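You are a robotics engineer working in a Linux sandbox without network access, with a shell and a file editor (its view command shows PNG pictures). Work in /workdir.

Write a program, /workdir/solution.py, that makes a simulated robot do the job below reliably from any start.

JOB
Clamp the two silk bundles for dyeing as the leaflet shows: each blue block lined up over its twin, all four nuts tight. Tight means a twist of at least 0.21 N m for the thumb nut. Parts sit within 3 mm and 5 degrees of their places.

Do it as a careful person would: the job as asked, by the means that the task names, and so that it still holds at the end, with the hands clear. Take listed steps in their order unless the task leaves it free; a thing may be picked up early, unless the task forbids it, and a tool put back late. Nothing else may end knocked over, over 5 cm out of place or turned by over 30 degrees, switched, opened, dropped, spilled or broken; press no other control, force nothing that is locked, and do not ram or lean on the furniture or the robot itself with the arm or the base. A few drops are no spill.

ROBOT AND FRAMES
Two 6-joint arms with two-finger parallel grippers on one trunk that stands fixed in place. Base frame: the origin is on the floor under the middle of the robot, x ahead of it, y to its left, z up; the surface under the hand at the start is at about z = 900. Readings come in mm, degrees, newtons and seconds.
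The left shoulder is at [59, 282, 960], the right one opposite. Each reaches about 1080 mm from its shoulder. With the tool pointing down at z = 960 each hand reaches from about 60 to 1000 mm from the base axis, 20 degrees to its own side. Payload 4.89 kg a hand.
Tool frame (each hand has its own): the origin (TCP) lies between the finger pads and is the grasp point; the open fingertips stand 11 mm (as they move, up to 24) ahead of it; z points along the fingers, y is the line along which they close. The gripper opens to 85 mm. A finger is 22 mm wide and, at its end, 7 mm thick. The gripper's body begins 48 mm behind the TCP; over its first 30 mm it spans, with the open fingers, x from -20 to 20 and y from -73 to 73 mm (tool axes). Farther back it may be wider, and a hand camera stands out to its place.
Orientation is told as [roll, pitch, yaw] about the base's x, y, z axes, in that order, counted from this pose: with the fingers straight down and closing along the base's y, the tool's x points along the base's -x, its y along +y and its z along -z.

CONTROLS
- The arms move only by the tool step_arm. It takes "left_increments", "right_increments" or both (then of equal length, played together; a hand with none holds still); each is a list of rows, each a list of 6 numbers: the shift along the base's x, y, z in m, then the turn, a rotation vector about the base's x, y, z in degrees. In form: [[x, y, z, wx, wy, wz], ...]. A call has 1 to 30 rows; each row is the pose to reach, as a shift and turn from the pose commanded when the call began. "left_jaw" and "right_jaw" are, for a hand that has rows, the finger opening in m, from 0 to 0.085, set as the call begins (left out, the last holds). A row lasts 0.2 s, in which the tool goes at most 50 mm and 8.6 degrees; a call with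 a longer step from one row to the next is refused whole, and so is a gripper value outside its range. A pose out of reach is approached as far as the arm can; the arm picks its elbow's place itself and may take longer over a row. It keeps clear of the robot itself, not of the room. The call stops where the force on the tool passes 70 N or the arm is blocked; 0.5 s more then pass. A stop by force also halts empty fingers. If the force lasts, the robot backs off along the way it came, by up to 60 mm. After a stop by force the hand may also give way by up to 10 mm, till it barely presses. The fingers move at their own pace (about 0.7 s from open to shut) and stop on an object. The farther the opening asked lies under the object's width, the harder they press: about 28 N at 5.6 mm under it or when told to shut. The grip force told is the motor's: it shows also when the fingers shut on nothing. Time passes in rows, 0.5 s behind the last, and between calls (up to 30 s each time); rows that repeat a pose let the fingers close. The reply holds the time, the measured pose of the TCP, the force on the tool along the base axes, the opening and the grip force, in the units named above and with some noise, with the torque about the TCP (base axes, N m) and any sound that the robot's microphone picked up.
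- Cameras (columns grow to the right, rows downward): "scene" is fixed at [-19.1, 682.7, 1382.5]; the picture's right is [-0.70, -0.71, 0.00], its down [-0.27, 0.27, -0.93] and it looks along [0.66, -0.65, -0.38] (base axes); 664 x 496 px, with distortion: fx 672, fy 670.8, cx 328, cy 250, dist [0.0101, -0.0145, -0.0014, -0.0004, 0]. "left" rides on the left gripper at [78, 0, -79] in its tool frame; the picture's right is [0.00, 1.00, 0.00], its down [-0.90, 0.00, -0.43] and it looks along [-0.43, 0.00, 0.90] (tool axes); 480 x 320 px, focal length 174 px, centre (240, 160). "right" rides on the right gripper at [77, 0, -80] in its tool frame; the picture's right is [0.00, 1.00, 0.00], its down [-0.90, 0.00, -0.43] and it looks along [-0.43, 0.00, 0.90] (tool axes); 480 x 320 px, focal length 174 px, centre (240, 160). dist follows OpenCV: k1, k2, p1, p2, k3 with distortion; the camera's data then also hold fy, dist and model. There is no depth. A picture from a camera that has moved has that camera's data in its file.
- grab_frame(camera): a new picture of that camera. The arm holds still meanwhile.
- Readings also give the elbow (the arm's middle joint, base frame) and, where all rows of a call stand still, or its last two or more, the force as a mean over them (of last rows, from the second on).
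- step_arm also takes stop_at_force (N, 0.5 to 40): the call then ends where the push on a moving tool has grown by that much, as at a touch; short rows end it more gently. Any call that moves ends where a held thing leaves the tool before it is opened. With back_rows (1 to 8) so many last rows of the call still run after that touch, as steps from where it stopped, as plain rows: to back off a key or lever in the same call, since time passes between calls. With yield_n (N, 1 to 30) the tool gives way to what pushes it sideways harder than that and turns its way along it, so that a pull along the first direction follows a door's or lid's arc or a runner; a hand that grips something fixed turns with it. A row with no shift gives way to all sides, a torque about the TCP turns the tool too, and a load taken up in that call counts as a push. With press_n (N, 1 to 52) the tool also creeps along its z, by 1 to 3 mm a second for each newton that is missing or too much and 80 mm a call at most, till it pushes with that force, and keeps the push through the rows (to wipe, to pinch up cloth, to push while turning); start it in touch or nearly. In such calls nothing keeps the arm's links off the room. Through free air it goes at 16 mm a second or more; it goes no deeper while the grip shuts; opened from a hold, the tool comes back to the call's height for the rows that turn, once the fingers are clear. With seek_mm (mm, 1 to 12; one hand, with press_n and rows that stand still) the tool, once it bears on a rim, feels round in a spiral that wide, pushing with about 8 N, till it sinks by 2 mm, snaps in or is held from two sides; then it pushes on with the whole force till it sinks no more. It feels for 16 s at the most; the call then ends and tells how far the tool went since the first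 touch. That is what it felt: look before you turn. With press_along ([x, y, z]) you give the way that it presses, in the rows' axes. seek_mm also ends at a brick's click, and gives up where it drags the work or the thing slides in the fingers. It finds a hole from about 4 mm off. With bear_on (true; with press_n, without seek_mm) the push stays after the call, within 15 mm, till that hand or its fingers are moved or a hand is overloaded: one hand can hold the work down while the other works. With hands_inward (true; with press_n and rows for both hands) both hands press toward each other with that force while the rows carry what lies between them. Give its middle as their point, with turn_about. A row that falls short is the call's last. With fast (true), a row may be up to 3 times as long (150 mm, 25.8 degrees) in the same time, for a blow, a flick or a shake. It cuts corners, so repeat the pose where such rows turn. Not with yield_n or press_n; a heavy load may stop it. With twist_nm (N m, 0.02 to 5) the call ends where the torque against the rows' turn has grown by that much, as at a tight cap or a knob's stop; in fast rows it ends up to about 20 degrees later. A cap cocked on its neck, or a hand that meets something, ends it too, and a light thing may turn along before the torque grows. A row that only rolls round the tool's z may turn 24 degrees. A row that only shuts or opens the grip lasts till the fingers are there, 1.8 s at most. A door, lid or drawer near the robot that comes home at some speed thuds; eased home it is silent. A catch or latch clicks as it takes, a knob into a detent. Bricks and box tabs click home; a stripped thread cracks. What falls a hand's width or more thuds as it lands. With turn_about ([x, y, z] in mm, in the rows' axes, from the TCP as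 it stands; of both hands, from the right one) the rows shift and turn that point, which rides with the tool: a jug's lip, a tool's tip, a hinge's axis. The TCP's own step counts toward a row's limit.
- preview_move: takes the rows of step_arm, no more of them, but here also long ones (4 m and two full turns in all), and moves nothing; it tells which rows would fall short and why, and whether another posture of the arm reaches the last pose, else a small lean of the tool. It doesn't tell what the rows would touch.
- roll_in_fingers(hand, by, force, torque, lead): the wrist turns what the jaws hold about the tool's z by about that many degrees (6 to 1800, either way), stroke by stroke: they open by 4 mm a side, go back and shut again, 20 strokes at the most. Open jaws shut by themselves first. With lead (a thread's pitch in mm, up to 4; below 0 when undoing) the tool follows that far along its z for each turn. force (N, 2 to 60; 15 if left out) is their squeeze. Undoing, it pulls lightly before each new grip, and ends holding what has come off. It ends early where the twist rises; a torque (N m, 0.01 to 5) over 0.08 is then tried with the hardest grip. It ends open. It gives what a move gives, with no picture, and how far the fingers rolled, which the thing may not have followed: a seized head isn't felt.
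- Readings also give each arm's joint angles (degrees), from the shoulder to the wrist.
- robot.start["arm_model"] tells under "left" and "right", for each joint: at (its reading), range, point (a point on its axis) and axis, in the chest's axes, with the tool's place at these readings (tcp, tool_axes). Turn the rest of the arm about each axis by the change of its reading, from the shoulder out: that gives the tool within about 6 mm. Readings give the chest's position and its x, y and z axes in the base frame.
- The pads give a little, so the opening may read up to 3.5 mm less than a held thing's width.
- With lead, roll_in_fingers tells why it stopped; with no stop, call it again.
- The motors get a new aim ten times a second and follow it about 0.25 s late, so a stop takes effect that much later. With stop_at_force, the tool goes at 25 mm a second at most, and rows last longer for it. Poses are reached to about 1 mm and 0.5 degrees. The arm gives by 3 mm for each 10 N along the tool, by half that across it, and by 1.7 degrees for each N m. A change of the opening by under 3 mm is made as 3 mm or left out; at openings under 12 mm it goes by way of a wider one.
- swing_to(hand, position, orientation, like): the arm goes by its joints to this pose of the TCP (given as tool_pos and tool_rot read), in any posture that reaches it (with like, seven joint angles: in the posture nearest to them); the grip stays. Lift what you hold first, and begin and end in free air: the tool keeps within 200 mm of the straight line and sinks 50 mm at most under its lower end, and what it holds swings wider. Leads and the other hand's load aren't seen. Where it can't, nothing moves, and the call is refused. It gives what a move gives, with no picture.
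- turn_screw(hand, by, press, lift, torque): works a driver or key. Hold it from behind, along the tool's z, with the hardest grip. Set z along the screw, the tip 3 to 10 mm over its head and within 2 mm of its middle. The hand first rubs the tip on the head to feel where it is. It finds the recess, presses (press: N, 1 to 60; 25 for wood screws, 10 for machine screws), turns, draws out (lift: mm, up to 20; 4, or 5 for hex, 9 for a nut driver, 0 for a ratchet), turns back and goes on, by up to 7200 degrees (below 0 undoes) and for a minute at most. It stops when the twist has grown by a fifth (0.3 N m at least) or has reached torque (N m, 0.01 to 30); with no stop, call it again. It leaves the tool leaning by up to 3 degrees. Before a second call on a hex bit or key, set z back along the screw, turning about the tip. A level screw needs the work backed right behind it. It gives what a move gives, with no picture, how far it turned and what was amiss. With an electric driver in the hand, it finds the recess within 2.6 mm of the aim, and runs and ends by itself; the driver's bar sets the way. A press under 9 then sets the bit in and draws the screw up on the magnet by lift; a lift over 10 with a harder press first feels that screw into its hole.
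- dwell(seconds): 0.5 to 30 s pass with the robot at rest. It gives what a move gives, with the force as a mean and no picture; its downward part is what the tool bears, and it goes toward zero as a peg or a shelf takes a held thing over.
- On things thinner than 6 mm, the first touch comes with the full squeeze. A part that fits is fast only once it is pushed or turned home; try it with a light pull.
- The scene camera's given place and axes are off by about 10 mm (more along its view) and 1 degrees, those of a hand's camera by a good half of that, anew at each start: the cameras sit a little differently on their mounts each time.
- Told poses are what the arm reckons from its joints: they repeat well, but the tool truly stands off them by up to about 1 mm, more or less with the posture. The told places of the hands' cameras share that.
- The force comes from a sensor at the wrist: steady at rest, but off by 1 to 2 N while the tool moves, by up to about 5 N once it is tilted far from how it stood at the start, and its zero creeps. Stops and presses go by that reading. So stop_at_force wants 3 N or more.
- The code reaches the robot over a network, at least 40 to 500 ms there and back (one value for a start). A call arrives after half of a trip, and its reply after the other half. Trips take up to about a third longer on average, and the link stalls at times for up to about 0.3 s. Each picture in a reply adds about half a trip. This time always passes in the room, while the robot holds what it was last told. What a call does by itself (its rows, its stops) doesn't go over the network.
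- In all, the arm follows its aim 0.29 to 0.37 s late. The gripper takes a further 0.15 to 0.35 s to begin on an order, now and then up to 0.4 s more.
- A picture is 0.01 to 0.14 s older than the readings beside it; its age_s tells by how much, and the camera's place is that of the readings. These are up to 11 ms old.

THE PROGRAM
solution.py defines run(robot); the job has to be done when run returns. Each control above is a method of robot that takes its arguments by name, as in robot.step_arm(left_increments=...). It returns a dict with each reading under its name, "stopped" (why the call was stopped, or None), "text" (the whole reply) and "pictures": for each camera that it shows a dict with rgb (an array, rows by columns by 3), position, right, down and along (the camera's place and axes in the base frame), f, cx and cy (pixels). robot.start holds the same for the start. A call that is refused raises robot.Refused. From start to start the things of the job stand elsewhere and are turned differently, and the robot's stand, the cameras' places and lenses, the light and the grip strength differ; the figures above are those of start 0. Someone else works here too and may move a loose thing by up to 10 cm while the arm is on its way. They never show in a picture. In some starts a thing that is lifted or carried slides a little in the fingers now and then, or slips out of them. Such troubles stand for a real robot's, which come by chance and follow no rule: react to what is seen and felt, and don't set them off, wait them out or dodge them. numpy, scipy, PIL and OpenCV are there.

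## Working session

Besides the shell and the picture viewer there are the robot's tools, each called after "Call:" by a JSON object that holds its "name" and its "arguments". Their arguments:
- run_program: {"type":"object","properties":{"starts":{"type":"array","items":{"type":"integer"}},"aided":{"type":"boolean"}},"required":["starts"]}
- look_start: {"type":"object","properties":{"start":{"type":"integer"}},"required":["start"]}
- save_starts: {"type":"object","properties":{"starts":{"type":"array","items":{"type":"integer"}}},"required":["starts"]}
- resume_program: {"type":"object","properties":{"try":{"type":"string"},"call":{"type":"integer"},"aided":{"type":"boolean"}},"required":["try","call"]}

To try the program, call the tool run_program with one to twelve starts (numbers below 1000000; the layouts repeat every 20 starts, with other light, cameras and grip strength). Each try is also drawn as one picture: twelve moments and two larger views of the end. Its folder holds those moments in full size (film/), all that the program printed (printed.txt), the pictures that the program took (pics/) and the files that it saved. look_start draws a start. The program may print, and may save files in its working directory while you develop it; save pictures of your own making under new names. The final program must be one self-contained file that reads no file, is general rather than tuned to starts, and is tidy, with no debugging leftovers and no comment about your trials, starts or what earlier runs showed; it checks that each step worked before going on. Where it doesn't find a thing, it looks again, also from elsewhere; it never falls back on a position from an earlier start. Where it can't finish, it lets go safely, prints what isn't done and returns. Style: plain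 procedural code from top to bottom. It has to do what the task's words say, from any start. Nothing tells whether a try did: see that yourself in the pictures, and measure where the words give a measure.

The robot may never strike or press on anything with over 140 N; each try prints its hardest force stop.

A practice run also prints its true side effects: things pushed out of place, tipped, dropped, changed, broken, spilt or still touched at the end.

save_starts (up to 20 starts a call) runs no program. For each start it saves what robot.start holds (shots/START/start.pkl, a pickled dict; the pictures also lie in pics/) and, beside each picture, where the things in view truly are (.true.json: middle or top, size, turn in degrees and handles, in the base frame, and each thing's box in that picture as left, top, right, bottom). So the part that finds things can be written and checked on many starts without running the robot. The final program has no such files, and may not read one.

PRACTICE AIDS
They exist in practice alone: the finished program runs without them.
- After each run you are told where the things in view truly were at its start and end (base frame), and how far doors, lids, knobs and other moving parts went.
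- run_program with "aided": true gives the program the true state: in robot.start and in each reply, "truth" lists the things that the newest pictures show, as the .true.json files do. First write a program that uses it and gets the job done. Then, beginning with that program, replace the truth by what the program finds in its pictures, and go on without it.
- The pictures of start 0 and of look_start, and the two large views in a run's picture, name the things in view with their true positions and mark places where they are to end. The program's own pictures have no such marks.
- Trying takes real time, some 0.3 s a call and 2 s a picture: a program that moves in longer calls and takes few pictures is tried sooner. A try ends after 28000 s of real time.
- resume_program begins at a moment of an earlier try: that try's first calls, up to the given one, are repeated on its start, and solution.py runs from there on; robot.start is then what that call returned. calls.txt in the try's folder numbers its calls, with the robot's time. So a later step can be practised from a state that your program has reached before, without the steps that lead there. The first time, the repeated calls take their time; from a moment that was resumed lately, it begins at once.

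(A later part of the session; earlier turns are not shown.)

```bash
cd /workdir && ls && wc -l src/*.py hooks.py solution.py && cat build.sh && cat src/10_head.py src/20_vision.py
```

```text
__pycache__
build.sh
dev.py
exp.py
hooks.py
lib0.py
mont.py
pics
runs
shots
solution.py
src
st0.pkl
start0
stats.py
t1.py
t2.py
t3.py
t4.py
t5.py
t6.py
t7.py
v
   159 src/10_head.py
   181 src/20_vision.py
   120 src/30_search.py
   244 src/40_arm.py
   151 src/50_survey.py
   151 src/60_plan.py
   207 src/70_parts.py
   159 src/80_nuts.py
    74 hooks.py
  1446 solution.py
  2892 total
#!/bin/bash
cd /workdir
if [ "$1" = final ]; then cat src/*.py > solution.py; else cat src/*.py hooks.py $1 > solution.py; fi
python -m py_compile solution.py && wc -l solution.py
"""Clamp two silk bundles for dyeing.

Bundles, twin blocks, bars and nuts go on the clamp base in the leaflet's order;
then one hand holds the base down while the other tightens each pair of nuts.
Lengths are in mm and angles in degrees. A pose is a 4 x 4 matrix in the base frame.
A part's own frame lies in the middle of its underside, with x along its long side.
"""
import cv2
import numpy as np
from scipy.spatial.transform import Rotation

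HANDS = ("left", "right")
SIDE = {"left": 1, "right": -1}
OTHER = {"left": "right", "right": "left"}
TABLE = 900.0
HIGH = 1215.0  # a tool height that clears everything on the table
CARRY = 1025.0  # a tool height that carries a part over the studs
ROLL_RANGE = 170.0

# The leaflet stands like a tent. Its frame lies in the middle of its front foot, with x to its back.
LEAFLET_WIDTH, LEAFLET_DEPTH, LEAFLET_RIDGE, LEAFLET_HEIGHT = 420.0, 193.0, 134.0, 265.0

# The clamp base. Its x axis points from the round block to the square one.
PLATE_TOP, LOWER_TOP, STUD_TOP = 15.0, 21.0, 73.0
STATION = 85.0
STUDS = (-135.0, -35.0, 35.0, 135.0)
PLATE = np.array([[160.0, 50.0], [-160.0, 50.0], [-160.0, -50.0], [160.0, -50.0]])

# Loose parts: colour class, length, width, height, and the turn after which each looks the same.
KINDS = {
    "white": dict(colour="white", size=(70.0, 56.0, 14.0), period=180),
    "yellow": dict(colour="yellow", size=(70.0, 56.0, 14.0), period=180),
    "round": dict(colour="blue", size=(44.0, 44.0, 15.0), period=0),
    "square": dict(colour="blue", size=(36.0, 36.0, 15.0), period=90),
    "bar": dict(colour="wood", size=(128.0, 24.0, 12.0), period=180),
    "nut": dict(colour="dark", size=(30.0, 30.0, 16.0), period=0),
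}
NUT_HUB = 5.0
BAR_TOP = 62.0
THREAD_PITCH = 1.0
TIGHT = 0.35  # N m; well over what the job asks, and under what the fingers can hold

# The leaflet's steps: each part with its seat on the base (x, height of its underside, turn).
STEPS = [
    ("white", -STATION, 21.0, 0), ("yellow", STATION, 21.0, 0),
    ("round", -STATION, 35.0, 0), ("square", STATION, 35.0, 45),
    ("bar", -STATION, 50.0, 0), ("bar", STATION, 50.0, 0),
] + [("nut", stud, 67.6, 0) for stud in STUDS]
ON_STUDS = ("bar", "nut")
PALE = ("white", "yellow", "wood")  # parts that show best by their lit top face
RIVAL = {"round": "square", "square": "round"}  # parts of one colour

# How far a thing that lies flat may be off: x, y, z in mm, then about x, y, z in degrees.
LYING = [10, 10, 0, 0, 0, 8]

# The part of the table that is searched, as a grid.
CELL = 2.0
MAP_X, MAP_Y = np.meshgrid(np.arange(340.0, 1040.0, CELL), np.arange(-640.0, 640.0, CELL))

# What the program knows while it runs.
state = {}


# ---------------------------------------------------------------- geometry

def rot(axis, degrees):
    return Rotation.from_euler(axis, degrees, degrees=True).as_matrix()


def make_pose(position, axes=np.eye(3)):
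    pose = np.eye(4)
    pose[:3, :3], pose[:3, 3] = axes, position
    return pose


def flat_pose(x, y, z, yaw=0.0):
    return make_pose([x, y, z], rot("z", yaw))


def tool_pose(position, yaw=0.0, pitch=0.0, roll=0.0):
    return make_pose(position, rot("xyz", [roll, pitch, yaw]) @ np.diag([-1.0, 1.0, -1.0]))


def shifted(pose, shift):
    return make_pose(pose[:3, 3] + shift, pose[:3, :3])


def carry(pose, points):
    return np.asarray(points, float) @ pose[:3, :3].T + pose[:3, 3]


def inverse(pose):
    return make_pose(-pose[:3, :3].T @ pose[:3, 3], pose[:3, :3].T)


def yaw_of(pose):
    return np.degrees(np.arctan2(-pose[0, 1], pose[1, 1]))


def tilt_of(pose):
    return np.degrees(np.arccos(min(1.0, abs(pose[2, 2]))))


def wrap(angle, period=360.0):
    return (angle + period / 2) % period - period / 2 if period else 0.0


def apart(a, b):
    """Horizontal distance between two poses."""
    return np.linalg.norm(a[:2, 3] - b[:2, 3])


def rectangle(length, width):
    return np.array([[1, 1], [-1, 1], [-1, -1], [1, -1]]) * [length / 2, width / 2]


def circle(radius, corners=36):
    angles = np.arange(corners) * 2 * np.pi / corners
    return radius * np.c_[np.cos(angles), np.sin(angles)]


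def footprint(kind):
    length, width, _ = KINDS[kind]["size"]
    return rectangle(length, width) if KINDS[kind]["period"] else circle(length / 2)


def along_polygon(polygon, spacing):
    """Evenly spaced points on a polygon's sides (two corners make one side), each with its side's direction."""
    points, directions = [], []
    for a, b in zip(polygon, np.roll(polygon, -1, axis=0)) if len(polygon) > 2 else [polygon]:
        length = np.linalg.norm(b - a)
        count = max(1, round(length / spacing))
        points.append(a + np.outer((np.arange(count) + 0.5) / count, b - a))
        directions.append(np.tile((b - a) / length, (count, 1)))
    return np.vstack(points), np.vstack(directions)


def at_height(points, z):
    return np.c_[points, np.broadcast_to(z, len(points))]


def prisms(kind):
    """What the cameras look for: (polygon, bottom, top, colour class) for each piece of a thing."""
    if kind == "base":
        diamond = rectangle(36, 36) @ rot("z", 45)[:2, :2]
        return [(PLATE, 0.0, PLATE_TOP, "white"),
                (circle(22) - [STATION, 0], PLATE_TOP, LOWER_TOP, "blue"),
                (diamond + [STATION, 0], PLATE_TOP, LOWER_TOP, "blue")]
    height, colour = KINDS[kind]["size"][2], KINDS[kind]["colour"]
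    if kind == "nut":
        return [(circle(14.9), NUT_HUB, height, colour), (circle(3.2, 12), height, height, "hole")]
    if kind == "bar":
        return [(footprint(kind), height, height, colour)] + [(circle(4, 12) + [x, 0], height, height, "hole") for x in (-50, 50)]
    return [(footprint(kind), height if colour in PALE else 0.0, height, colour)]


def fingertip(opening):
    """How far the fingertips stand ahead of the TCP."""
    return np.interp(opening, [0, 12, 30, 44, 56, 70, 85], [23.9, 24.2, 23.5, 22.2, 19.9, 16.6, 11.1])


# ---------------------------------------------------------------- pictures

def make_view(hand, picture, opening):
    """A picture, its colours scaled so that the table top has a fixed colour, with its camera's data."""
    rgb = picture["rgb"].astype(np.float32)
    r, g, b = rgb[..., 0], rgb[..., 1], rgb[..., 2]
    brown = (r > 1.08 * g) & (g > 1.12 * b) & (r < 1.7 * g) & (g < 1.9 * b) & (r > 45)
    if brown.mean() > 0.04:
        state["gain"][hand] = np.float32([1.22, 1.0, 0.775]) / np.median(rgb[brown], axis=0)
    axes = np.array([picture["right"], picture["down"], picture["along"]], float).T
    view = dict(hand=hand, opening=opening, f=picture["f"], centre=np.array([picture["cx"], picture["cy"]]) - 0.5,
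                image=cv2.GaussianBlur(rgb * state["gain"][hand], (0, 0), 0.6),
                told=make_pose(picture["position"], Rotation.from_matrix(axes).as_matrix()))
    if hand not in state["told_mount"]:
        state["told_mount"][hand] = inverse(state["pose"][hand]) @ view["told"]
    view["mask"] = free_mask(view)
    return view


def camera_of(view):
    return view["told"] @ state["mount"][view["hand"]]


def tool_of(view):
    return view["told"] @ inverse(state["told_mount"][view["hand"]])


def project(view, points):
    """Pixels and camera coordinates of points."""
    local = carry(inverse(camera_of(view)), points)
    return view["centre"] + view["f"] * local[..., :2] / np.maximum(local[..., 2:], 1.0), local


def sample(image, pixels):
    return cv2.remap(image, pixels.astype(np.float32), None, cv2.INTER_LINEAR, borderMode=cv2.BORDER_CONSTANT)


def free_mask(view):
    """The pixels that the hand's own gripper does not cover."""
    half, tip = view["opening"] / 2, fingertip(view["opening"])
    pieces = [[(11, half, tip), (11, half + 8, tip), (11, half, tip - 38), (11, half + 14, tip - 38)],
              [(14, half + 1, tip - 38), (14, half + 26, tip - 43), (14, half + 26, tip - 58), (14, half, tip - 58)],
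              [(20, half + 1, tip - 41), (20, half + 13, tip - 41), (20, 7, -66), (20, 24, -72)],
              [(20, half + 15, tip - 45), (20, half + 30, tip - 45), (20, 55, -80), (20, 76, -80)],
              [(16, 0, -48), (16, 30, -48), (32, 0, -72), (32, 40, -72)]]
    mask = np.ones(view["image"].shape[:2], np.uint8)
    for piece in pieces:
        for side in (1, -1):
            corners = np.vstack([np.multiply(piece, [1, side, 1]), np.multiply(piece, [-1, side, 1])])
            pixels, _ = project(view, carry(tool_of(view), corners))
            cv2.fillConvexPoly(mask, cv2.convexHull(np.round(pixels).astype(np.int32)), 0)
    margin = 3 if view["hand"] in state["calibrated"] else 14
    mask = cv2.erode(mask, cv2.getStructuringElement(cv2.MORPH_ELLIPSE, (2 * margin + 1,) * 2))
    mask[:3], mask[-3:], mask[:, :3], mask[:, -3:] = 0, 0, 0, 0
    return mask.astype(np.float32)


def past_load(view):
    """The view without the pixels that a held part covers."""
    held = state["held"][view["hand"]]
    if held is None:
        return view
    length, width, height = KINDS[held["kind"]]["size"]
    corners = np.vstack([at_height(rectangle(length + 8, width + 8), z) for z in (-3, height + 3)])
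    pixels, _ = project(view, carry(tool_of(view) @ held["in_hand"], corners))
    mask = cv2.fillConvexPoly(view["mask"].copy(), cv2.convexHull(np.round(pixels).astype(np.int32)), 0)
    return dict(view, mask=mask)


def is_colour(image, colour, lit=False):
    """Pixels of a colour class: in any shade, or (lit) as bright as a top face."""
    r, g, b = image[..., 0] + 0.01, image[..., 1] + 0.01, image[..., 2] + 0.01
    red, blue = r / g, b / g
    if colour == "blue":
        return (b > 1.3 * r) & (b > 0.3)
    if colour == "yellow":
        return (blue < 0.63) & (red < 1.17) & (g > (1.2 if lit else 0.6))
    if colour == "white":
        return (blue > 0.86) & (blue < 1.2) & (red < 1.11) & (g > (1.25 if lit else 0.7))
    if colour == "wood":
        return (blue > 0.56) & (blue < 0.86) & (red > 1.06) & (red < 1.3) & (g > (1.25 if lit else 0.7))
    if colour == "dark":
        return (g < 0.7) & (b < 1.3 * r) & ((blue > 0.86) | (g < 0.33))
    return (blue > 0.66) & (blue < 0.88) & (red > 1.1) & (red < 1.36) & (g < 1.25) & (g > 0.55)


# ---------------------------------------------------------------- fitting shapes to edges

def outline(view, pose, prism):
    """Points on a prism's outline as the camera sees it, and the outline's outward normals in the picture."""
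    polygon, bottom, top, _ = prism
    eye = carry(inverse(pose), camera_of(view)[:3, 3])
    spacing = min(6.0, max(1.5, np.ptp(polygon, axis=0).min() / 14))
    points, directions = along_polygon(polygon, spacing)
    outward = np.c_[directions[:, 1], -directions[:, 0]]
    facing = np.sum((eye[:2] - points) * outward, axis=1) > 0
    local = at_height(points, np.where(facing, bottom, top))
    world = carry(pose, local)
    pixels, _ = project(view, world)
    ahead, _ = project(view, carry(pose, local + at_height(directions, 0.0)))
    normals = (ahead - pixels)[:, ::-1] * [-1, 1]
    return world, pixels, normals / (np.linalg.norm(normals, axis=1, keepdims=True) + 1e-9)


def find_edges(view, pose, prism, reach):
    """Match a prism's outline to edges within reach pixels.

    Gives the matched points, their edge pixels and normals, and how many points are in sight and in all.
    """
    world, pixels, normals = outline(view, pose, prism)
    total, (_, bottom, top, colour) = len(world), prism
    steps = np.arange(-reach - 2.5, reach + 2.6, 0.5)
    rays = pixels[:, None] + steps[:, None] * normals[:, None]
    free = sample(view["mask"], rays) > 0.99
    seen = free[:, len(steps) // 2] & (project(view, world)[1][:, 2] > 20)
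    profile = sample(view["image"], rays)
    slope = profile[:, 2:] - profile[:, :-2]
    strength = np.linalg.norm(slope, axis=2)
    inside, outside = profile[:, :-10], profile[:, 10:]
    darkens = (inside - outside).sum(axis=2)
    if colour == "hole":
        fits = (darkens < -0.1) & (inside[..., 1] < 0.75 * outside[..., 1])
    elif bottom == top and colour in PALE:
        onto_plate = is_colour(outside, "white", True) & (colour != "white")
        fits = is_colour(inside, colour, True) & ((slope[:, 4:-4].sum(axis=2) < 0) | onto_plate)
    else:
        fits = is_colour(inside, colour) & ~is_colour(outside, colour)
    before, here, after = strength[:, 3:-5], strength[:, 4:-4], strength[:, 5:-3]
    peak = (here >= before) & (here > after) & (here > 0.035) & fits & free[:, 5:-5]
    merit = peak * np.sqrt(here) * np.exp(-0.5 * (steps[5:-5] / reach) ** 2)
    rows, best = np.arange(total), merit.argmax(axis=1)
    before, here, after = before[rows, best], here[rows, best], after[rows, best]
    offset = steps[5:-5][best] + 0.25 * (after - before) / np.maximum(2 * here - before - after, 1e-6)
    found = seen & (merit[rows, best] > 0)
    return world[found], (pixels + offset[:, None] * normals)[found], normals[found], seen.sum(), total


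def nudge(step):
    """The pose of a small shift (mm) and turn (radians)."""
    return make_pose(step[:3], Rotation.from_rotvec(step[3:]).as_matrix())


def fit_shape(views, pieces, pose, spread, reaches=(6, 4, 2.5, 2, 1.5), calibrate=False):
    """Fit a thing's pose to its edges in the views.

    spread tells how far the pose may be off in the thing's own axes (mm, degrees; 0 holds it).
    With calibrate, the camera's seat on the hand is fitted too. Gives the pose, the share of
    the outline in sight that lies on edges, and the share of the outline that is in sight.
    """
    hand = views[0]["hand"]
    sigma = np.r_[spread[:3], np.radians(spread[3:]), 0.25, np.array([8, 8, 8, 0.02, 0.02, 0.02]) * calibrate]
    scaled = np.zeros(13)
    support = sight = 0.0
    for reach in reaches:
        matches, seen, total = [], 0, 0
        for view in views:
            for prism in pieces:
                world, pixels, normals, n_seen, n_total = find_edges(view, pose, prism, reach)
                matches.append((view, carry(inverse(pose), world), pixels, normals, prism[3] != "hole"))
                seen, total = seen + n_seen, total + n_total
        for _ in range(3):
            rows, errors = [], []
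            for view, points, pixels, normals, outer in matches:
                placed, local = project(view, carry(pose, points))
                ray = -np.sum(normals * local[:, :2], axis=1) / local[:, 2]
                by_camera = np.c_[normals, ray] * view["f"] / local[:, 2:]
                by_part = by_camera @ camera_of(view)[:3, :3].T @ pose[:3, :3]
                rows.append(np.c_[by_part, np.cross(points, by_part), np.full(len(points), 1.0 * outer),
                                  -by_camera, -np.cross(local, by_camera)])
                errors.append(np.sum((pixels - placed) * normals, axis=1) - outer * scaled[6] * sigma[6])
            rows, errors = np.vstack(rows) * sigma, np.concatenate(errors)
            weights = 4 / (1 + (errors / (0.25 * reach)) ** 2) ** 2
            step = np.linalg.solve((rows.T * weights) @ rows + np.eye(13), rows.T @ (weights * errors) - scaled)
            scaled += step
            pose = pose @ nudge(step[:6] * sigma[:6])
            if calibrate:
                state["mount"][hand] = state["mount"][hand] @ nudge(step[7:] * sigma[7:])
        support, sight = np.sum(np.abs(errors) < 0.9) / max(seen, 1), seen / total
    return pose, support, sight
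```

```bash
cd /workdir && cat src/30_search.py src/40_arm.py
```

```text
# ---------------------------------------------------------------- searching the table

def table_map(views, colour, z):
    """Seen from above on the plane z: how much of each cell has the colour, and whether it is in sight."""
    points = np.dstack([MAP_X, MAP_Y, np.full(MAP_X.shape, z)])
    coloured, weights = np.zeros(MAP_X.shape, np.float32), np.zeros(MAP_X.shape, np.float32)
    for view in views:
        pixels, local = project(view, points)
        weight = sample(view["mask"], pixels) * (local[..., 2] > 20) * (300 / np.linalg.norm(local, axis=2)) ** 4
        coloured += weight * sample(is_colour(view["image"], colour, colour == "wood").astype(np.float32), pixels)
        weights += weight
    return coloured / (weights + 1e-9), (weights > 0.005).astype(np.float32)


def stencils(polygon, yaw):
    """A band inside and a ring outside a turned polygon, as filters for the table map."""
    size = int(min(np.linalg.norm(polygon, axis=1).max(), 170) / CELL) + 9
    shape = np.zeros((2 * size + 1,) * 2, np.uint8)
    corners = polygon @ rot("z", yaw)[:2, :2].T / CELL + size
    cv2.fillPoly(shape, [np.round(corners * 16).astype(np.int32)], 1, shift=4)
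    inner, outer = (CELL * cv2.distanceTransform(part, cv2.DIST_L2, 5) for part in (shape, 1 - shape))
    band, ring = (inner > 3) & (inner < 18), (outer > 5) & (outer < 13)
    return [part.astype(np.float32) / part.sum() for part in (band, ring)]


def candidates(views, polygon, colour, z, yaws, allowed=True, count=6, least_sight=0.4):
    """The places where a patch of this colour and shape stands out best, as (score, pose on the table)."""
    coloured, seen = table_map(views, colour, z)
    best, best_yaw = np.zeros(seen.shape), np.zeros(seen.shape)
    for yaw in yaws:
        (inside, inside_seen), (outside, outside_seen) = (
            [cv2.filter2D(layer, -1, stencil, borderType=cv2.BORDER_CONSTANT) for layer in (coloured * seen, seen)]
            for stencil in stencils(polygon, yaw))
        sight = np.minimum(inside_seen, outside_seen)
        score = (inside / (inside_seen + 0.05) - outside / (outside_seen + 0.05)) * (sight > least_sight) * allowed
        best_yaw[score > best] = yaw
        best = np.maximum(best, score)
    found = []
    while len(found) < count and best.max() > 0.3:
        cell = np.unravel_index(best.argmax(), best.shape)
        found.append((best[cell], flat_pose(MAP_X[cell], MAP_Y[cell], TABLE, best_yaw[cell])))
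        best[covered(polygon, found[-1][1], 8)] = 0
    return found


def covered(polygon, pose, margin):
    """The cells of the table map that lie within margin of a thing's bounding rectangle."""
    local = carry(inverse(pose), np.dstack([MAP_X, MAP_Y, np.full(MAP_X.shape, pose[2, 3])]))[..., :2]
    return np.all((local > polygon.min(axis=0) - margin) & (local < polygon.max(axis=0) + margin), axis=2)


def spot_base(view):
    """The bare base in one picture, with the share of its outline that fits, or None."""
    best, best_merit = None, 0.0
    for _, guess in candidates([view], PLATE, "white", TABLE + 10, range(0, 180, 5), count=3):
        for flip in (0, 180):
            pose, support, sight = fit_shape([view], prisms("base"), guess @ flat_pose(0, 0, 0, flip),
                                             [15, 15, 10, 2, 2, 6], (6, 5, 4, 3, 2, 1.5))
            _, blocks, blocks_sight = fit_shape([view], prisms("base")[1:], pose, [1, 1, 0, 0, 0, 0], (2, 1.5))
            if support > 0.6 and blocks > 0.5 and blocks_sight > 0.3 and (support + blocks) * sight > best_merit:
                best, best_merit = pose, (support + blocks) * sight
    return best, best_merit


def nearest_views(views, pose, count):
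    """The views that show a place from nearest."""
    ranked = []
    for view in views:
        pixels, local = project(view, carry(pose, at_height(circle(20, 8), 12.0)))
        if local[:, 2].min() > 20 and sample(view["mask"], pixels[None]).mean() > 0.7:
            ranked.append((np.linalg.norm(local[0]), view))
    return [view for _, view in sorted(ranked, key=lambda entry: entry[0])[:count]]


def spot_leaflet(views):
    """The leaflet, found by the front corner that is nearer to the base, on either side of it; or None."""
    foot = rectangle(LEAFLET_DEPTH, LEAFLET_WIDTH) + [LEAFLET_DEPTH / 2, 0]
    found = []
    for side in (1, -1):
        allowed = ((MAP_Y - state["base"][1, 3]) * side > 170) & (np.abs(MAP_X - state["base"][0, 3]) < 200)
        found += [(score, pose @ flat_pose(0, side * LEAFLET_WIDTH / 2, 0), nearest_views(views, pose, 3))
                  for score, pose in candidates(views, foot + [0, side * LEAFLET_WIDTH / 2], "white", TABLE,
                                                range(-15, 16, 3), allowed, count=1)]
    score, pose, showing = max(found + [(0, None, [])], key=lambda entry: entry[0])
    if score < 0.6 or not showing:
        return None
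    return fit_shape(showing, [(foot, 0.0, 0.5, "white")], pose, [6, 6, 0, 0, 0, 3], (4, 3, 2))[0]


def fit_part(views, kind, pose, reaches=(5, 3.5, 2.5, 2, 1.5)):
    """Fit a part that lies flat; gives its pose and how well it fits, from 0 to 1."""
    spread = LYING if KINDS[kind]["period"] else LYING[:5] + [0]
    pose, support, sight = fit_shape(views, prisms(kind)[:1], pose, spread, reaches)
    return pose, support * min(1.0, sight / 0.6)


def spot_parts(views, kind, allowed):
    """All parts of a kind that lie on the allowed cells of the table, as (fit, pose), the best first."""
    spec, found = KINDS[kind], []
    yaws = range(0, spec["period"] or 1, 6 if kind == "bar" else 15)
    for _, guess in candidates(views, footprint(kind), spec["colour"], TABLE + 10, yaws, allowed, 7 if kind == "nut" else 4):
        showing = nearest_views(views, guess, 3)
        if showing:
            pose, fit = fit_part(showing, kind, guess)
            if kind in RIVAL and max(fit_part(showing, RIVAL[kind], guess @ flat_pose(0, 0, 0, yaw))[1]
                                     for yaw in (0, 30, 60)) > fit:
                continue
            if fit > 0.6 and all(apart(pose, other) > 20 for _, other in found):
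                found.append((fit, pose))
    return sorted(found, key=lambda entry: -entry[0])


def open_table():
    """The cells of the table map beside the base and the leaflet."""
    allowed = ~covered(PLATE, state["base"], 4)
    if state["leaflet"] is not None:
        allowed &= ~covered(surface("leaflet")[:, :2], state["leaflet"], 4)
    return allowed


# ---------------------------------------------------------------- reach and room

def arm_links(hand, pose, stretch=0.0):
    """The arm's links for a tool pose, as (end, end, radius), and the wrist's roll; None out of reach."""
    side, along = SIDE[hand], pose[:3, 2]
    shoulder = np.array([60.0, 420.0 * side, 960.0])
    wrist = pose[:3, 3] - 242 * along
    x, y = (wrist - shoulder)[:2]
    if np.hypot(x, y) < 250:
        return None
    azimuth = np.arctan2(y, x) + side * np.arcsin(134 / np.hypot(x, y))
    forward = np.array([np.cos(azimuth), np.sin(azimuth), 0.0])
    outboard = side * np.cross([0, 0, 1], forward)
    neck = side * np.cross(along, outboard)
    neck /= np.linalg.norm(neck)
    bend = wrist - 100 * neck
    ahead, up = (bend - shoulder) @ forward, bend[2] - shoulder[2]
    span = np.hypot(ahead, up)
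    if span > 803 + stretch:
        return None
    rise = np.arctan2(up, ahead) + np.arccos((425 ** 2 + span ** 2 - 392 ** 2) / (2 * 425 * span))
    elbow = shoulder + 425 * (np.cos(rise) * forward + [0, 0, np.sin(rise)])
    links = [(wrist + 90 * along, wrist - 20 * along, 48), (wrist, bend - 15 * neck, 48),
             (bend - 20 * outboard, bend + 145 * outboard, 52), (bend + 127 * outboard, elbow, 48)]
    return links, np.degrees(np.arctan2(neck @ pose[:3, 1], -neck @ pose[:3, 0]))


def in_reach(hand, pose, stretch=0.0):
    arm = arm_links(hand, pose, stretch)
    return arm is not None and abs(arm[1]) < ROLL_RANGE + stretch / 2


def hand_boxes(opening):
    """Boxes (low corner, high corner) in the tool frame that hold the fingers, the body and the camera."""
    half, tip = opening / 2, fingertip(opening)
    finger = [[(-11, half, tip - 16), (11, half + 9, tip)], [(-11, half, tip - 38), (11, half + 14, tip - 16)],
              [(-20, 0, -50), (20, half + 30, tip - 39)]]
    body = [[(-20, -73, -95), (20, 73, -48)], [(-38, -42, -160), (38, 42, -68)],
            [(55, -20, -102), (100, 20, -58)], [(30, -20, -135), (85, 20, -85)], [(-65, -22, -118), (-30, 22, -72)]]
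    return np.concatenate([finger, np.sort(np.multiply(finger, [1, -1, 1]), axis=1), body])


def top_face(polygon, z):
    """Points on and along a level face."""
    low, high = polygon.min(axis=0), polygon.max(axis=0)
    grid = np.mgrid[low[0]:high[0]:6, low[1]:high[1]:6].reshape(2, -1).T
    inside = [cv2.pointPolygonTest(np.float32(polygon), tuple(point), False) > 0 for point in grid]
    return at_height(np.vstack([along_polygon(polygon, 3)[0], polygon, grid[inside]]), z)


def surface(kind):
    """The points by which a thing is known as an obstacle, in its own frame."""
    if kind not in state["surfaces"]:
        if kind == "base":
            studs = [at_height(circle(3, 6) + [stud, 0], z) for stud in STUDS for z in np.arange(STUD_TOP, 15, -6)]
            points = np.vstack([top_face(polygon, top) for polygon, _, top, _ in prisms(kind)] + studs)
        elif kind == "leaflet":
            depth, width = np.mgrid[0:LEAFLET_DEPTH + 1:4, -LEAFLET_WIDTH / 2:LEAFLET_WIDTH / 2 + 1:10].reshape(2, -1)
            points = np.c_[depth, width, np.interp(depth, [0, LEAFLET_RIDGE, LEAFLET_DEPTH], [0, LEAFLET_HEIGHT, 0])]
        else:
            points = top_face(footprint(kind), KINDS[kind]["size"][2])
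        state["surfaces"][kind] = points
    return state["surfaces"][kind]


def obstacles(without=None):
    """Points (x, y, z, margin) on all known things but one."""
    things = [(part["kind"], pose_of(part), 1.5) for part in state["parts"] if part is not without]
    things += [("base", state["base"], 1.5), ("leaflet", state["leaflet"], state["leaflet_margin"])]
    return np.vstack([np.zeros((0, 4))] + [at_height(carry(pose, surface(kind)), margin)
                                           for kind, pose, margin in things if pose is not None])


def box_distance(points, boxes):
    gaps = np.maximum(boxes[:, 0] - points[:, None], points[:, None] - boxes[:, 1])
    return (np.linalg.norm(np.maximum(gaps, 0), axis=2) + np.minimum(gaps.max(axis=2), 0)).min(axis=1)


def room(hand, pose, opening, points, load=None, stretch=0.0):
    """The least room round the hand, its load (kind, pose in the tool frame) and the arm, up to 20 mm."""
    if not in_reach(hand, pose, stretch):
        return -1000.0
    least = 20.0
    local = carry(inverse(pose), points[:, :3])
    near = (np.abs(local[:, 0]) < 130) & (np.abs(local[:, 1]) < 110) & (local[:, 2] < 80)
    if near.any():
        least = min(least, np.min(box_distance(local[near], hand_boxes(opening)) - points[near, 3]))
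        if load:
            box = np.multiply(KINDS[load[0]]["size"], [[[-0.5, -0.5, 0], [0.5, 0.5, 1]]])
            least = min(least, np.min(box_distance(carry(inverse(load[1]), local[near]), box) - points[near, 3]))
    high = points[points[:, 2] > TABLE + 85]
    for a, b, radius in arm_links(hand, pose, stretch)[0] if len(high) else []:
        share = np.clip((high[:, :3] - a) @ (b - a) / np.sum((b - a) ** 2), 0, 1)
        least = min(least, np.min(np.linalg.norm(high[:, :3] - a - np.outer(share, b - a), axis=1) - radius - high[:, 3]))
    return least


# ---------------------------------------------------------------- moving

def reading(hand, name):
    return state["reply"][f"{hand}_{name}"]


def measured(hand):
    roll, pitch, yaw = reading(hand, "tool_rot")
    return tool_pose(reading(hand, "tool_pos"), yaw, pitch, roll)


def play(hand, rows, jaw=None, **options):
    """Send rows of (shift in mm, turn in degrees) and keep track of the commanded pose. True if they ran through."""
    rows, start = np.array(rows, float), state["pose"][hand]
    options[hand + "_increments"] = (rows / [1000, 1000, 1000, 1, 1, 1]).tolist()
    if jaw is not None:
        options[hand + "_jaw"] = jaw / 1000
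        state["jaw"][hand] = jaw
    state["reply"] = state["robot"].step_arm(**options)
    turned = Rotation.from_rotvec(rows[-1, 3:], degrees=True).as_matrix() @ start[:3, :3]
    state["pose"][hand] = make_pose(start[:3, 3] + rows[-1, :3], turned)
    if state["reply"]["stopped"] or "press_n" in options:
        state["pose"][hand] = measured(hand)
    return not state["reply"]["stopped"]


def follow(hand, poses, jaw=None, **options):
    """Run the hand through the poses. True if it wasn't stopped."""
    for first in range(0, len(poses), 21):
        start = state["pose"][hand]
        rows = [np.r_[pose[:3, 3] - start[:3, 3], Rotation.from_matrix(pose[:3, :3] @ start[:3, :3].T).as_rotvec(degrees=True)]
                for pose in poses[first:first + 21]]
        if not play(hand, rows, jaw, **options):
            return False
    return True


def coordinates(hand, pose):
    """A tool pose as x, y, z, yaw, pitch, roll, with the yaw counted the way the wrist can turn."""
    roll, pitch, yaw = Rotation.from_matrix(pose[:3, :3] @ np.diag([-1.0, 1.0, -1.0])).as_euler("xyz", degrees=True)
    heading = np.degrees(np.arctan2(pose[1, 3] - 420 * SIDE[hand], pose[0, 3] - 60)) + 13 * SIDE[hand]
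    return np.r_[pose[:3, 3], heading + wrap(yaw - heading), pitch, roll]


def line(hand, start, goal, step=36.0):
    """Poses, a row apart, on the straight way from start to goal."""
    a, b = coordinates(hand, start), coordinates(hand, goal)
    count = int(max(np.linalg.norm(b[:3] - a[:3]) / step, np.linalg.norm(b[3:] - a[3:]) / 7.5)) + 1
    return [tool_pose(c[:3], *c[3:]) for c in np.linspace(a, b, count + 1)[1:]]


def move(hand, goal, jaw=None, step=36.0, **options):
    """Go straight to a pose. True if the hand wasn't stopped."""
    return follow(hand, line(hand, state["pose"][hand], goal, step) + [goal], jaw, **options)


def set_jaw(hand, opening):
    """Open or shut the fingers where the hand stands; gives the opening they come to."""
    play(hand, np.zeros((2, 6)), opening)
    for _ in range(4):
        before = reading(hand, "width")
        if abs(before - opening) < 1.0:
            break
        play(hand, np.zeros((1, 6)))
        if abs(reading(hand, "width") - before) < 0.4:
            break
    return reading(hand, "width")


def at_level(pose, z):
    return shifted(pose, [0, 0, z - pose[2, 3]])


def above(hand, pose, z):
    """The pose raised to a height, and drawn in toward the shoulder as far as reach demands."""
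    inward = np.r_[np.array([60, 420 * SIDE[hand]]) - pose[:2, 3], 0]
    raised = [shifted(at_level(pose, max(z, pose[2, 3])), inward * share) for share in np.arange(0, 0.3, 0.01)]
    return next((option for option in raised if in_reach(hand, option)), raised[0])


def travel(hand, goal, jaw=None):
    """Go through free air to a pose, by the first route that has room. False if a held part got away."""
    start, held = state["pose"][hand], state["held"][hand]
    points = obstacles()
    opening, load = max(state["jaw"][hand], jaw or 0), held and (held["kind"], held["in_hand"])
    level = max(start[2, 3], goal[2, 3], CARRY)
    up, down = above(hand, start, level), above(hand, goal, level)
    inner = np.array([min(start[0, 3], goal[0, 3]) - 40, (start[1, 3] + goal[1, 3]) / 4, level + 15])
    routes = [[up, down], [up, make_pose(down[:3, 3], up[:3, :3]), down], [up, make_pose(up[:3, 3], down[:3, :3]), down],
              [up, make_pose(inner, up[:3, :3]), make_pose(inner, down[:3, :3]), down],
              [make_pose(inner, up[:3, :3]), make_pose(inner, down[:3, :3])],
              [above(hand, start, HIGH), above(hand, goal, HIGH)]]
    if min(start[2, 3], goal[2, 3]) >= CARRY - 1 or apart(start, goal) < 15:
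        routes.insert(0, [])
    enough = min(6.0, *(room(hand, pose, opening, points, load) - 0.5 for pose in (start, goal)))
    best, best_room = None, -np.inf
    for route in routes:
        stops = [start] + route + [goal]
        legs = [(a, b) for a, b in zip(stops, stops[1:]) if not np.allclose(a, b, atol=0.01)] or [(start, goal)]
        least = min(room(hand, pose, opening, points, load, 8) for a, b in legs for pose in line(hand, a, b, 15))
        if least > best_room:
            best, best_room = legs, least
        if least > max(enough, -3):
            break
    if best_room < -4:
        raise RuntimeError(f"the {hand} hand has no free way")
    arrived = follow(hand, [pose for a, b in best for pose in line(hand, a, b) + [b]], jaw)
    if held and not still_held(hand):
        return False
    if not arrived:
        raise RuntimeError(f"the {hand} hand was stopped on its way: {state['reply']['stopped']}")
    off = inverse(state["pose"][hand]) @ measured(hand)
    if np.linalg.norm(off[:3, 3]) > 1.3 or Rotation.from_matrix(off[:3, :3]).magnitude() > np.radians(0.7):
        state["pose"][hand] = measured(hand)
    return True


def lower(hand, goal, force=4.0):
    """Feel down to a pose. True if the hand touched something on the way."""
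    return not move(hand, goal, step=2.5, stop_at_force=force)


def park(hand):
    rest = tool_pose([420, 470 * SIDE[hand], HIGH], 20 * SIDE[hand])
    if apart(state["pose"][hand], rest) > 10:
        travel(hand, rest)


def take_turn(hand):
    """Get the other hand out of this one's way."""
    park(OTHER[hand])


def look(hand):
    picture = state["robot"].grab_frame(camera=hand)["pictures"][hand]
    return make_view(hand, picture, reading(hand, "width"))


def pose_of(part):
    """Where a part is: on the base it rides with the base; None in a hand or when it is lost."""
    return state["base"] @ part["on_base"] if "on_base" in part else part.get("pose")


def still_held(hand):
    return reading(hand, "width") > state["jaw"][hand] + 1.5
```

```bash
cd /workdir && cat src/50_survey.py src/60_plan.py
```

```text
# ---------------------------------------------------------------- survey

def begin(robot):
    """Note how the robot stands; gives the hands' first pictures."""
    state.update(robot=robot, reply=robot.start, parts=[], base=None, leaflet=None, leaflet_margin=25.0,
                 surfaces={}, calibrated=set(), pose={}, jaw={}, held={}, gain={}, mount={}, told_mount={})
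    views = []
    for hand in HANDS:
        state["pose"][hand], state["jaw"][hand], state["held"][hand] = measured(hand), 85.0, None
        state["gain"][hand], state["mount"][hand] = np.float32([0.009] * 3), np.eye(4)
        views.append(make_view(hand, robot.start["pictures"][hand], reading(hand, "width")))
    return views


def look_from(hand, x, y, z, yaw=0.0, pitch=0.0):
    """Take a picture from a place, or from as near to it as the hand can get; gives a list of views."""
    points = obstacles()
    for back in range(0, 200, 20):
        pose = tool_pose([x - back, y, z], yaw, pitch)
        if room(hand, pose, 85, points) > 0:
            travel(hand, pose, None if state["held"][hand] else 85)
            return [past_load(look(hand))]
    return []


def find_base(views):
    """Find the bare base, looking from more places until it shows."""
    places = [(hand, x, y * SIDE[hand]) for x, y in ((620, 60), (740, 60), (480, 60), (620, 300)) for hand in HANDS]
    fresh = views
    while True:
        pose, _ = max([(None, 0.0)] + [spot_base(view) for view in fresh], key=lambda found: found[1])
        if pose is not None:
            return flat_pose(pose[0, 3], pose[1, 3], TABLE, yaw_of(pose))
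        if not places:
            raise RuntimeError("the clamp base is not to be seen")
        hand, x, y = places.pop(0)
        take_turn(hand)
        fresh = look_from(hand, x, y, HIGH)
        views += fresh


def calibrate(hand):
    """Fit the camera's seat on the hand, and the base's place, to pictures of the base from several sides."""
    take_turn(hand)
    (x, y), side, views = state["base"][:2, 3], SIDE[hand], []
    for ahead, aside, z, yaw in ((20, 60, 1120, 0), (0, 130, 1090, 90), (0, 130, 1020, 90), (10, 70, 1020, 0),
                                 (0, 60, 1020, -90), (0, 50, 1090, -90), (70, 0, 1060, -15)):
        views += look_from(hand, x + ahead, y + aside * side, z, yaw * side)
    guess, _ = max([spot_base(view) for view in (views[0], views[-1])], key=lambda found: found[1])
    if guess is None:
        return views, False
    pose = flat_pose(guess[0, 3], guess[1, 3], TABLE, yaw_of(guess))
    pose, _, _ = fit_shape(views, prisms("base"), pose, LYING, (14, 12, 10, 8, 6, 4, 2.5, 2), calibrate=True)
    state["calibrated"].add(hand)
    for view in views:
        view["mask"] = free_mask(view)
    state["base"], support, _ = fit_shape(views, prisms("base"), pose, LYING, (2, 1.5, 1.5), calibrate=True)
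    return views, support > 0.7


def sweep(hand, extra=False):
    """Pictures of the table on this hand's side of the base; with extra, from further places."""
    take_turn(hand)
    (x, y), side = state["base"][:2, 3], SIDE[hand]
    places = [(20, 290, HIGH, 0), (-40, 130, 1150, 0), (70, 150, 1110, 0)]
    if extra:
        places = [(-120, 330, HIGH, 0), (150, 330, HIGH, 0), (160, 60, 1150, -20), (-110, 40, 1150, 0), (0, 60, 1130, 90)]
    return [view for ahead, aside, z, yaw in places for view in look_from(hand, x + ahead, y + aside * side, z, yaw * side)]


def map_parts(views):
    """Give each loose part its place from the views; gives the kinds of which one is missing."""
    missing, allowed = [], open_table()
    for kind in KINDS:
        loose = [part for part in state["parts"]
                 if part["kind"] == kind and "on_base" not in part and "in_hand" not in part]
        found = spot_parts(views, kind, allowed) if loose else []
        for part, (_, pose) in zip(loose, found + [(0, None)] * len(loose)):
            part["pose"] = pose
        if len(found) < len(loose):
            missing.append(kind)
    return missing


def find_parts(views=()):
    """Map the loose parts, with fresh pictures unless some are given, and look further if one is missing."""
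    views = list(views) or [view for hand in HANDS for view in sweep(hand)]
    for hand in HANDS:
        if not map_parts(views):
            return views
        views += sweep(hand, extra=True)
    map_parts(views)
    return views


def survey(robot):
    """Find the base and the leaflet, calibrate both hand cameras, and map the parts and the bare table."""
    views = begin(robot)
    for hand in HANDS:
        move(hand, at_level(state["pose"][hand], HIGH))
    state["base"] = find_base(views)
    state["leaflet"] = next((pose for pose in map(spot_leaflet, [views[1:2], views[:1]]) if pose is not None), None)
    views = []
    for hand in HANDS:
        for _ in range(3):
            close, fits = calibrate(hand)
            if fits:
                break
            state["mount"][hand] = np.eye(4)
            state["base"] = find_base(close[:1])
        else:
            raise RuntimeError(f"the {hand} camera's pictures of the base don't agree")
        views += [close[0], close[-1]] + sweep(hand)
    leaflet = spot_leaflet(views)
    if leaflet is not None:
        state["leaflet"], state["leaflet_margin"] = leaflet, 7.0
    state["parts"] = [dict(kind=step[0], pose=None) for step in STEPS]
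    views = find_parts(views)
    state["bare"] = table_map(views, "table", TABLE)[0] > 0.5
    for part in state["parts"]:
        if part["pose"] is not None:
            state["bare"] |= covered(footprint(part["kind"]), part["pose"], 10)


def fit_base(view):
    """Fit the base where it is thought to be. True if its sides and one end show there."""
    pose, support, _ = fit_shape([view], prisms("base")[:1], state["base"], [4, 4, 0, 0, 0, 2])
    ends = [fit_shape([view], [(PLATE[corners], 0.0, PLATE_TOP, "white")], pose, np.zeros(6), [1.5])
            for corners in ([3, 0], [1, 2])]
    if support < 0.45 or max(end_support * end_sight for _, end_support, end_sight in ends) < 0.3:
        return False
    state["base"] = pose
    return True


def find_base_again(hand):
    """Look for the base round its last place, whatever has been built on it."""
    x, y = state["base"][:2, 3]
    for ahead, aside, z in ((-10, 30, 1120), (-40, 60, HIGH), (70, 0, 1170), (-110, 0, 1170)):
        for view in look_from(hand, x + ahead, y + aside * SIDE[hand], z):
            if fit_base(view):
                return
            last, yaw = state["base"], round(yaw_of(state["base"]))
            for _, guess in candidates([view], PLATE, "white", TABLE + 10, range(yaw - 60, yaw + 61, 5), count=3):
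                state["base"] = fit_shape([view], prisms("base")[:1], guess, LYING)[0]
                if fit_base(view):
                    return
            state["base"] = last
    raise RuntimeError("the clamp base is not to be seen")


# ---------------------------------------------------------------- choosing grips

def grip_width(kind, across):
    return KINDS[kind]["size"][0 if across else 1]


def open_width(kind, across):
    return min(85.0, grip_width(kind, across) + 14)


def tips_at(lean, opening):
    """The pose of a leaning tool whose fingertips reach down to the origin's level, with their pads over it."""
    along = tool_pose([0, 0, 0], 0, lean)[:3, 2]
    return tool_pose([0, 0, 11 * abs(along[0]) - 7 * along[2]] - (fingertip(opening) - 7) * along, 0, lean)


def grip_pose(kind, style, turn):
    """The tool's pose in a part's frame: the fingertips end just over the part's underside."""
    _, across, lean, offset = style
    return flat_pose(0, 0, 0, turn) @ flat_pose(offset, 0, 3.0) @ tips_at(lean, grip_width(kind, across))


def grip_styles(kind, final):
    """Ways to hold a part, as (hand, across its length, lean, offset); final ones are fit to put it on its seat."""
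    bundle = KINDS[kind]["size"][1] > 50
    leans = (0,) if final and kind in ON_STUDS else (0, 12, -12, 24, -24) if final else (0, 12, -12, 24, -24, 40, -40)
    offsets = (0,) if final else (0, 25, -25) if kind == "bar" else (0, 12, -12) if bundle else (0,)
    crossings = (False, True) if bundle and not final else (False,)
    return [(hand, across, lean, offset) for hand in HANDS for across in crossings for lean in leans for offset in offsets]


def around(points, pose):
    """The obstacles round a part; the fingertips may come close to whatever it rests on."""
    points = points[np.linalg.norm(points[:, :2] - pose[:2, 3], axis=1) < 450]
    points[points[:, 2] < pose[2, 3] + 1, 3] = -5
    return points


def room_to_come(hand, tool, opening, points):
    """The least room, up to 8 mm, at a tool pose and on the way down to it."""
    least = min(8.0, room(hand, tool, opening, points))
    for rise in (35, 65, CARRY - tool[2, 3]):
        if least > 0:
            stop = shifted(tool, [0, 0, rise]) if rise == 35 else above(hand, tool, tool[2, 3] + rise)
            least = min(least, room(hand, stop, opening, points))
    return least


def best_grips(kind, pose, styles, points):
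    """For each style that works on a part at this pose: the least cost, and the turn of the hand that has it."""
    best = {}
    points = around(points, pose)
    on_base = np.all(np.abs(carry(inverse(state["base"]), pose[:3, 3])[:2]) < PLATE[0])
    for style in styles:
        hand, across, lean, offset = style
        for turn in range(90 * across, 360, KINDS[kind]["period"] or 15):
            tool = pose @ grip_pose(kind, style, turn)
            least = room_to_come(hand, tool, open_width(kind, across), points)
            if least > 0:
                cost = 3 * (8 - least) + 0.4 * abs(lean) + 0.5 * abs(offset) + 3 * across
                cost += 0.03 * abs(arm_links(hand, tool)[1]) - 0.01 * SIDE[hand] * pose[1, 3]
                inward = (state["base"] - pose)[:2, 3] @ tool[:2, 0] / max(apart(state["base"], pose), 1)
                cost += 8 * (on_base and inward > 0.6)
                best[style] = min(best.get(style, (np.inf, 0)), (cost, turn))
    return best


def cheapest_move(kind, target, picks, places):
    """The cheapest style that works at both ends, as a dict; or None."""
    shared = [(picks[style][0] + places[style][0], style) for style in picks if style in places]
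    if not shared:
        return None
    cost, style = min(shared)
    return dict(cost=cost, style=style, hand=style[0], grip=grip_pose(kind, style, picks[style][1]),
                target=target @ flat_pose(0, 0, 0, places[style][1] - picks[style][1]))


def table_room(kind, yaw, points):
    """For each cell of the table map: how much bare table would lie round a part there."""
    free = cv2.morphologyEx(state["bare"].astype(np.uint8), cv2.MORPH_CLOSE, np.ones((5, 5), np.uint8))
    cells = np.round((points[:, :2] - [MAP_X[0, 0], MAP_Y[0, 0]]) / CELL).astype(int)
    cells = cells[np.all((cells >= 0) & (cells < free.shape[::-1]), axis=1)]
    free[cells[:, 1], cells[:, 0]] = 0
    clearance = CELL * cv2.distanceTransform(free, cv2.DIST_L2, 5)
    least = clearance
    for dx, dy in np.round(along_polygon(footprint(kind), 6)[0] @ rot("z", yaw)[:2, :2].T / CELL).astype(int):
        least = np.minimum(least, np.roll(clearance, (-dy, -dx), axis=(0, 1)))
    return least


def free_spots(kind, points, near):
    """Places on the bare table where a part can be put down, the roomiest and nearest first."""
    spots = []
    for yaw in range(0, KINDS[kind]["period"] or 1, 45):
        least = table_room(kind, yaw, points)
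        merit = np.where(least > 7, np.minimum(least, 25) - 0.1 * np.hypot(MAP_X - near[0], MAP_Y - near[1]), -np.inf)
        for _ in range(6):
            cell = np.unravel_index(merit.argmax(), merit.shape)
            if np.isfinite(merit[cell]):
                spots.append((merit[cell], flat_pose(MAP_X[cell], MAP_Y[cell], TABLE, yaw)))
                merit[np.hypot(MAP_X - MAP_X[cell], MAP_Y - MAP_Y[cell]) < 50] = -np.inf
    return [pose for _, pose in sorted(spots, key=lambda entry: -entry[0])]


def plan_move(parts, seat):
    """The best move of one of these parts onto the seat or, failing that, to a spot from where that is possible."""
    kind, target = parts[0]["kind"], state["base"] @ seat
    final, moves = grip_styles(kind, True), []
    for part in parts:
        points = obstacles(part)
        places = best_grips(kind, target, final, points)
        move_there = cheapest_move(kind, target, best_grips(kind, part["pose"], final, points), places)
        if move_there:
            moves.append(dict(move_there, part=part, seat=inverse(state["base"]) @ move_there["target"]))
    for part in [] if moves else parts:
        points = obstacles(part)
        picks = best_grips(kind, part["pose"], grip_styles(kind, False), points)
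        places = best_grips(kind, target, final, points)
        for spot in free_spots(kind, points, (state["base"][:2, 3] + target[:2, 3]) / 2) if picks else []:
            onward = cheapest_move(kind, target, best_grips(kind, spot, list(places), points), places)
            easiest = sorted(picks, key=picks.get)[:6]
            first = onward and cheapest_move(kind, spot, picks, best_grips(kind, spot, easiest, points))
            if first:
                moves.append(dict(first, cost=first["cost"] + onward["cost"], part=part, seat=None))
                if sum(move_aside["part"] is part for move_aside in moves) > 3:
                    break
    return min(moves, key=lambda option: option["cost"]) if moves else None


def plan_slide(part):
    """How shut fingers can draw a part that no grip reaches into the open: (hand, tool pose, shift), or None."""
    kind, pose = part["kind"], part["pose"]
    points = around(obstacles(part), pose)
    top = pose[:3, 3] + [0, 0, KINDS[kind]["size"][2]]
    touches = [(room_to_come(hand, tool, 0, points) - 0.1 * abs(lean), hand, tool)
               for hand in HANDS for lean in (0, 20, -20, 35, -35) for yaw in range(0, 360, 30)
               for tool in [flat_pose(*top, yaw) @ tips_at(lean, 0)]]
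    merit, hand, tool = max(touches, key=lambda touch: touch[0])
    spare = table_room(kind, yaw_of(pose), points)
    inward = np.degrees(np.arctan2(*(state["base"] - pose)[1::-1, 3]))
    for distance in (50, 75, 30) if merit > -3 else ():
        for turn in (0, 25, -25, 50, -50, 80, -80, 120, -120):
            shift = rot("z", inward + turn) @ [distance, 0, 0]
            way = [shifted(pose, shift * share) for share in (0.3, 0.6, 1.0)]
            if (all(sample(spare, (stop[None, None, :2, 3] - [MAP_X[0, 0], MAP_Y[0, 0]]) / CELL) > 3 for stop in way)
                    and room_to_come(hand, shifted(tool, shift), 0, points) > 0
                    and best_grips(kind, way[-1], grip_styles(kind, False), points)):
                return hand, tool, shift
    return None
```

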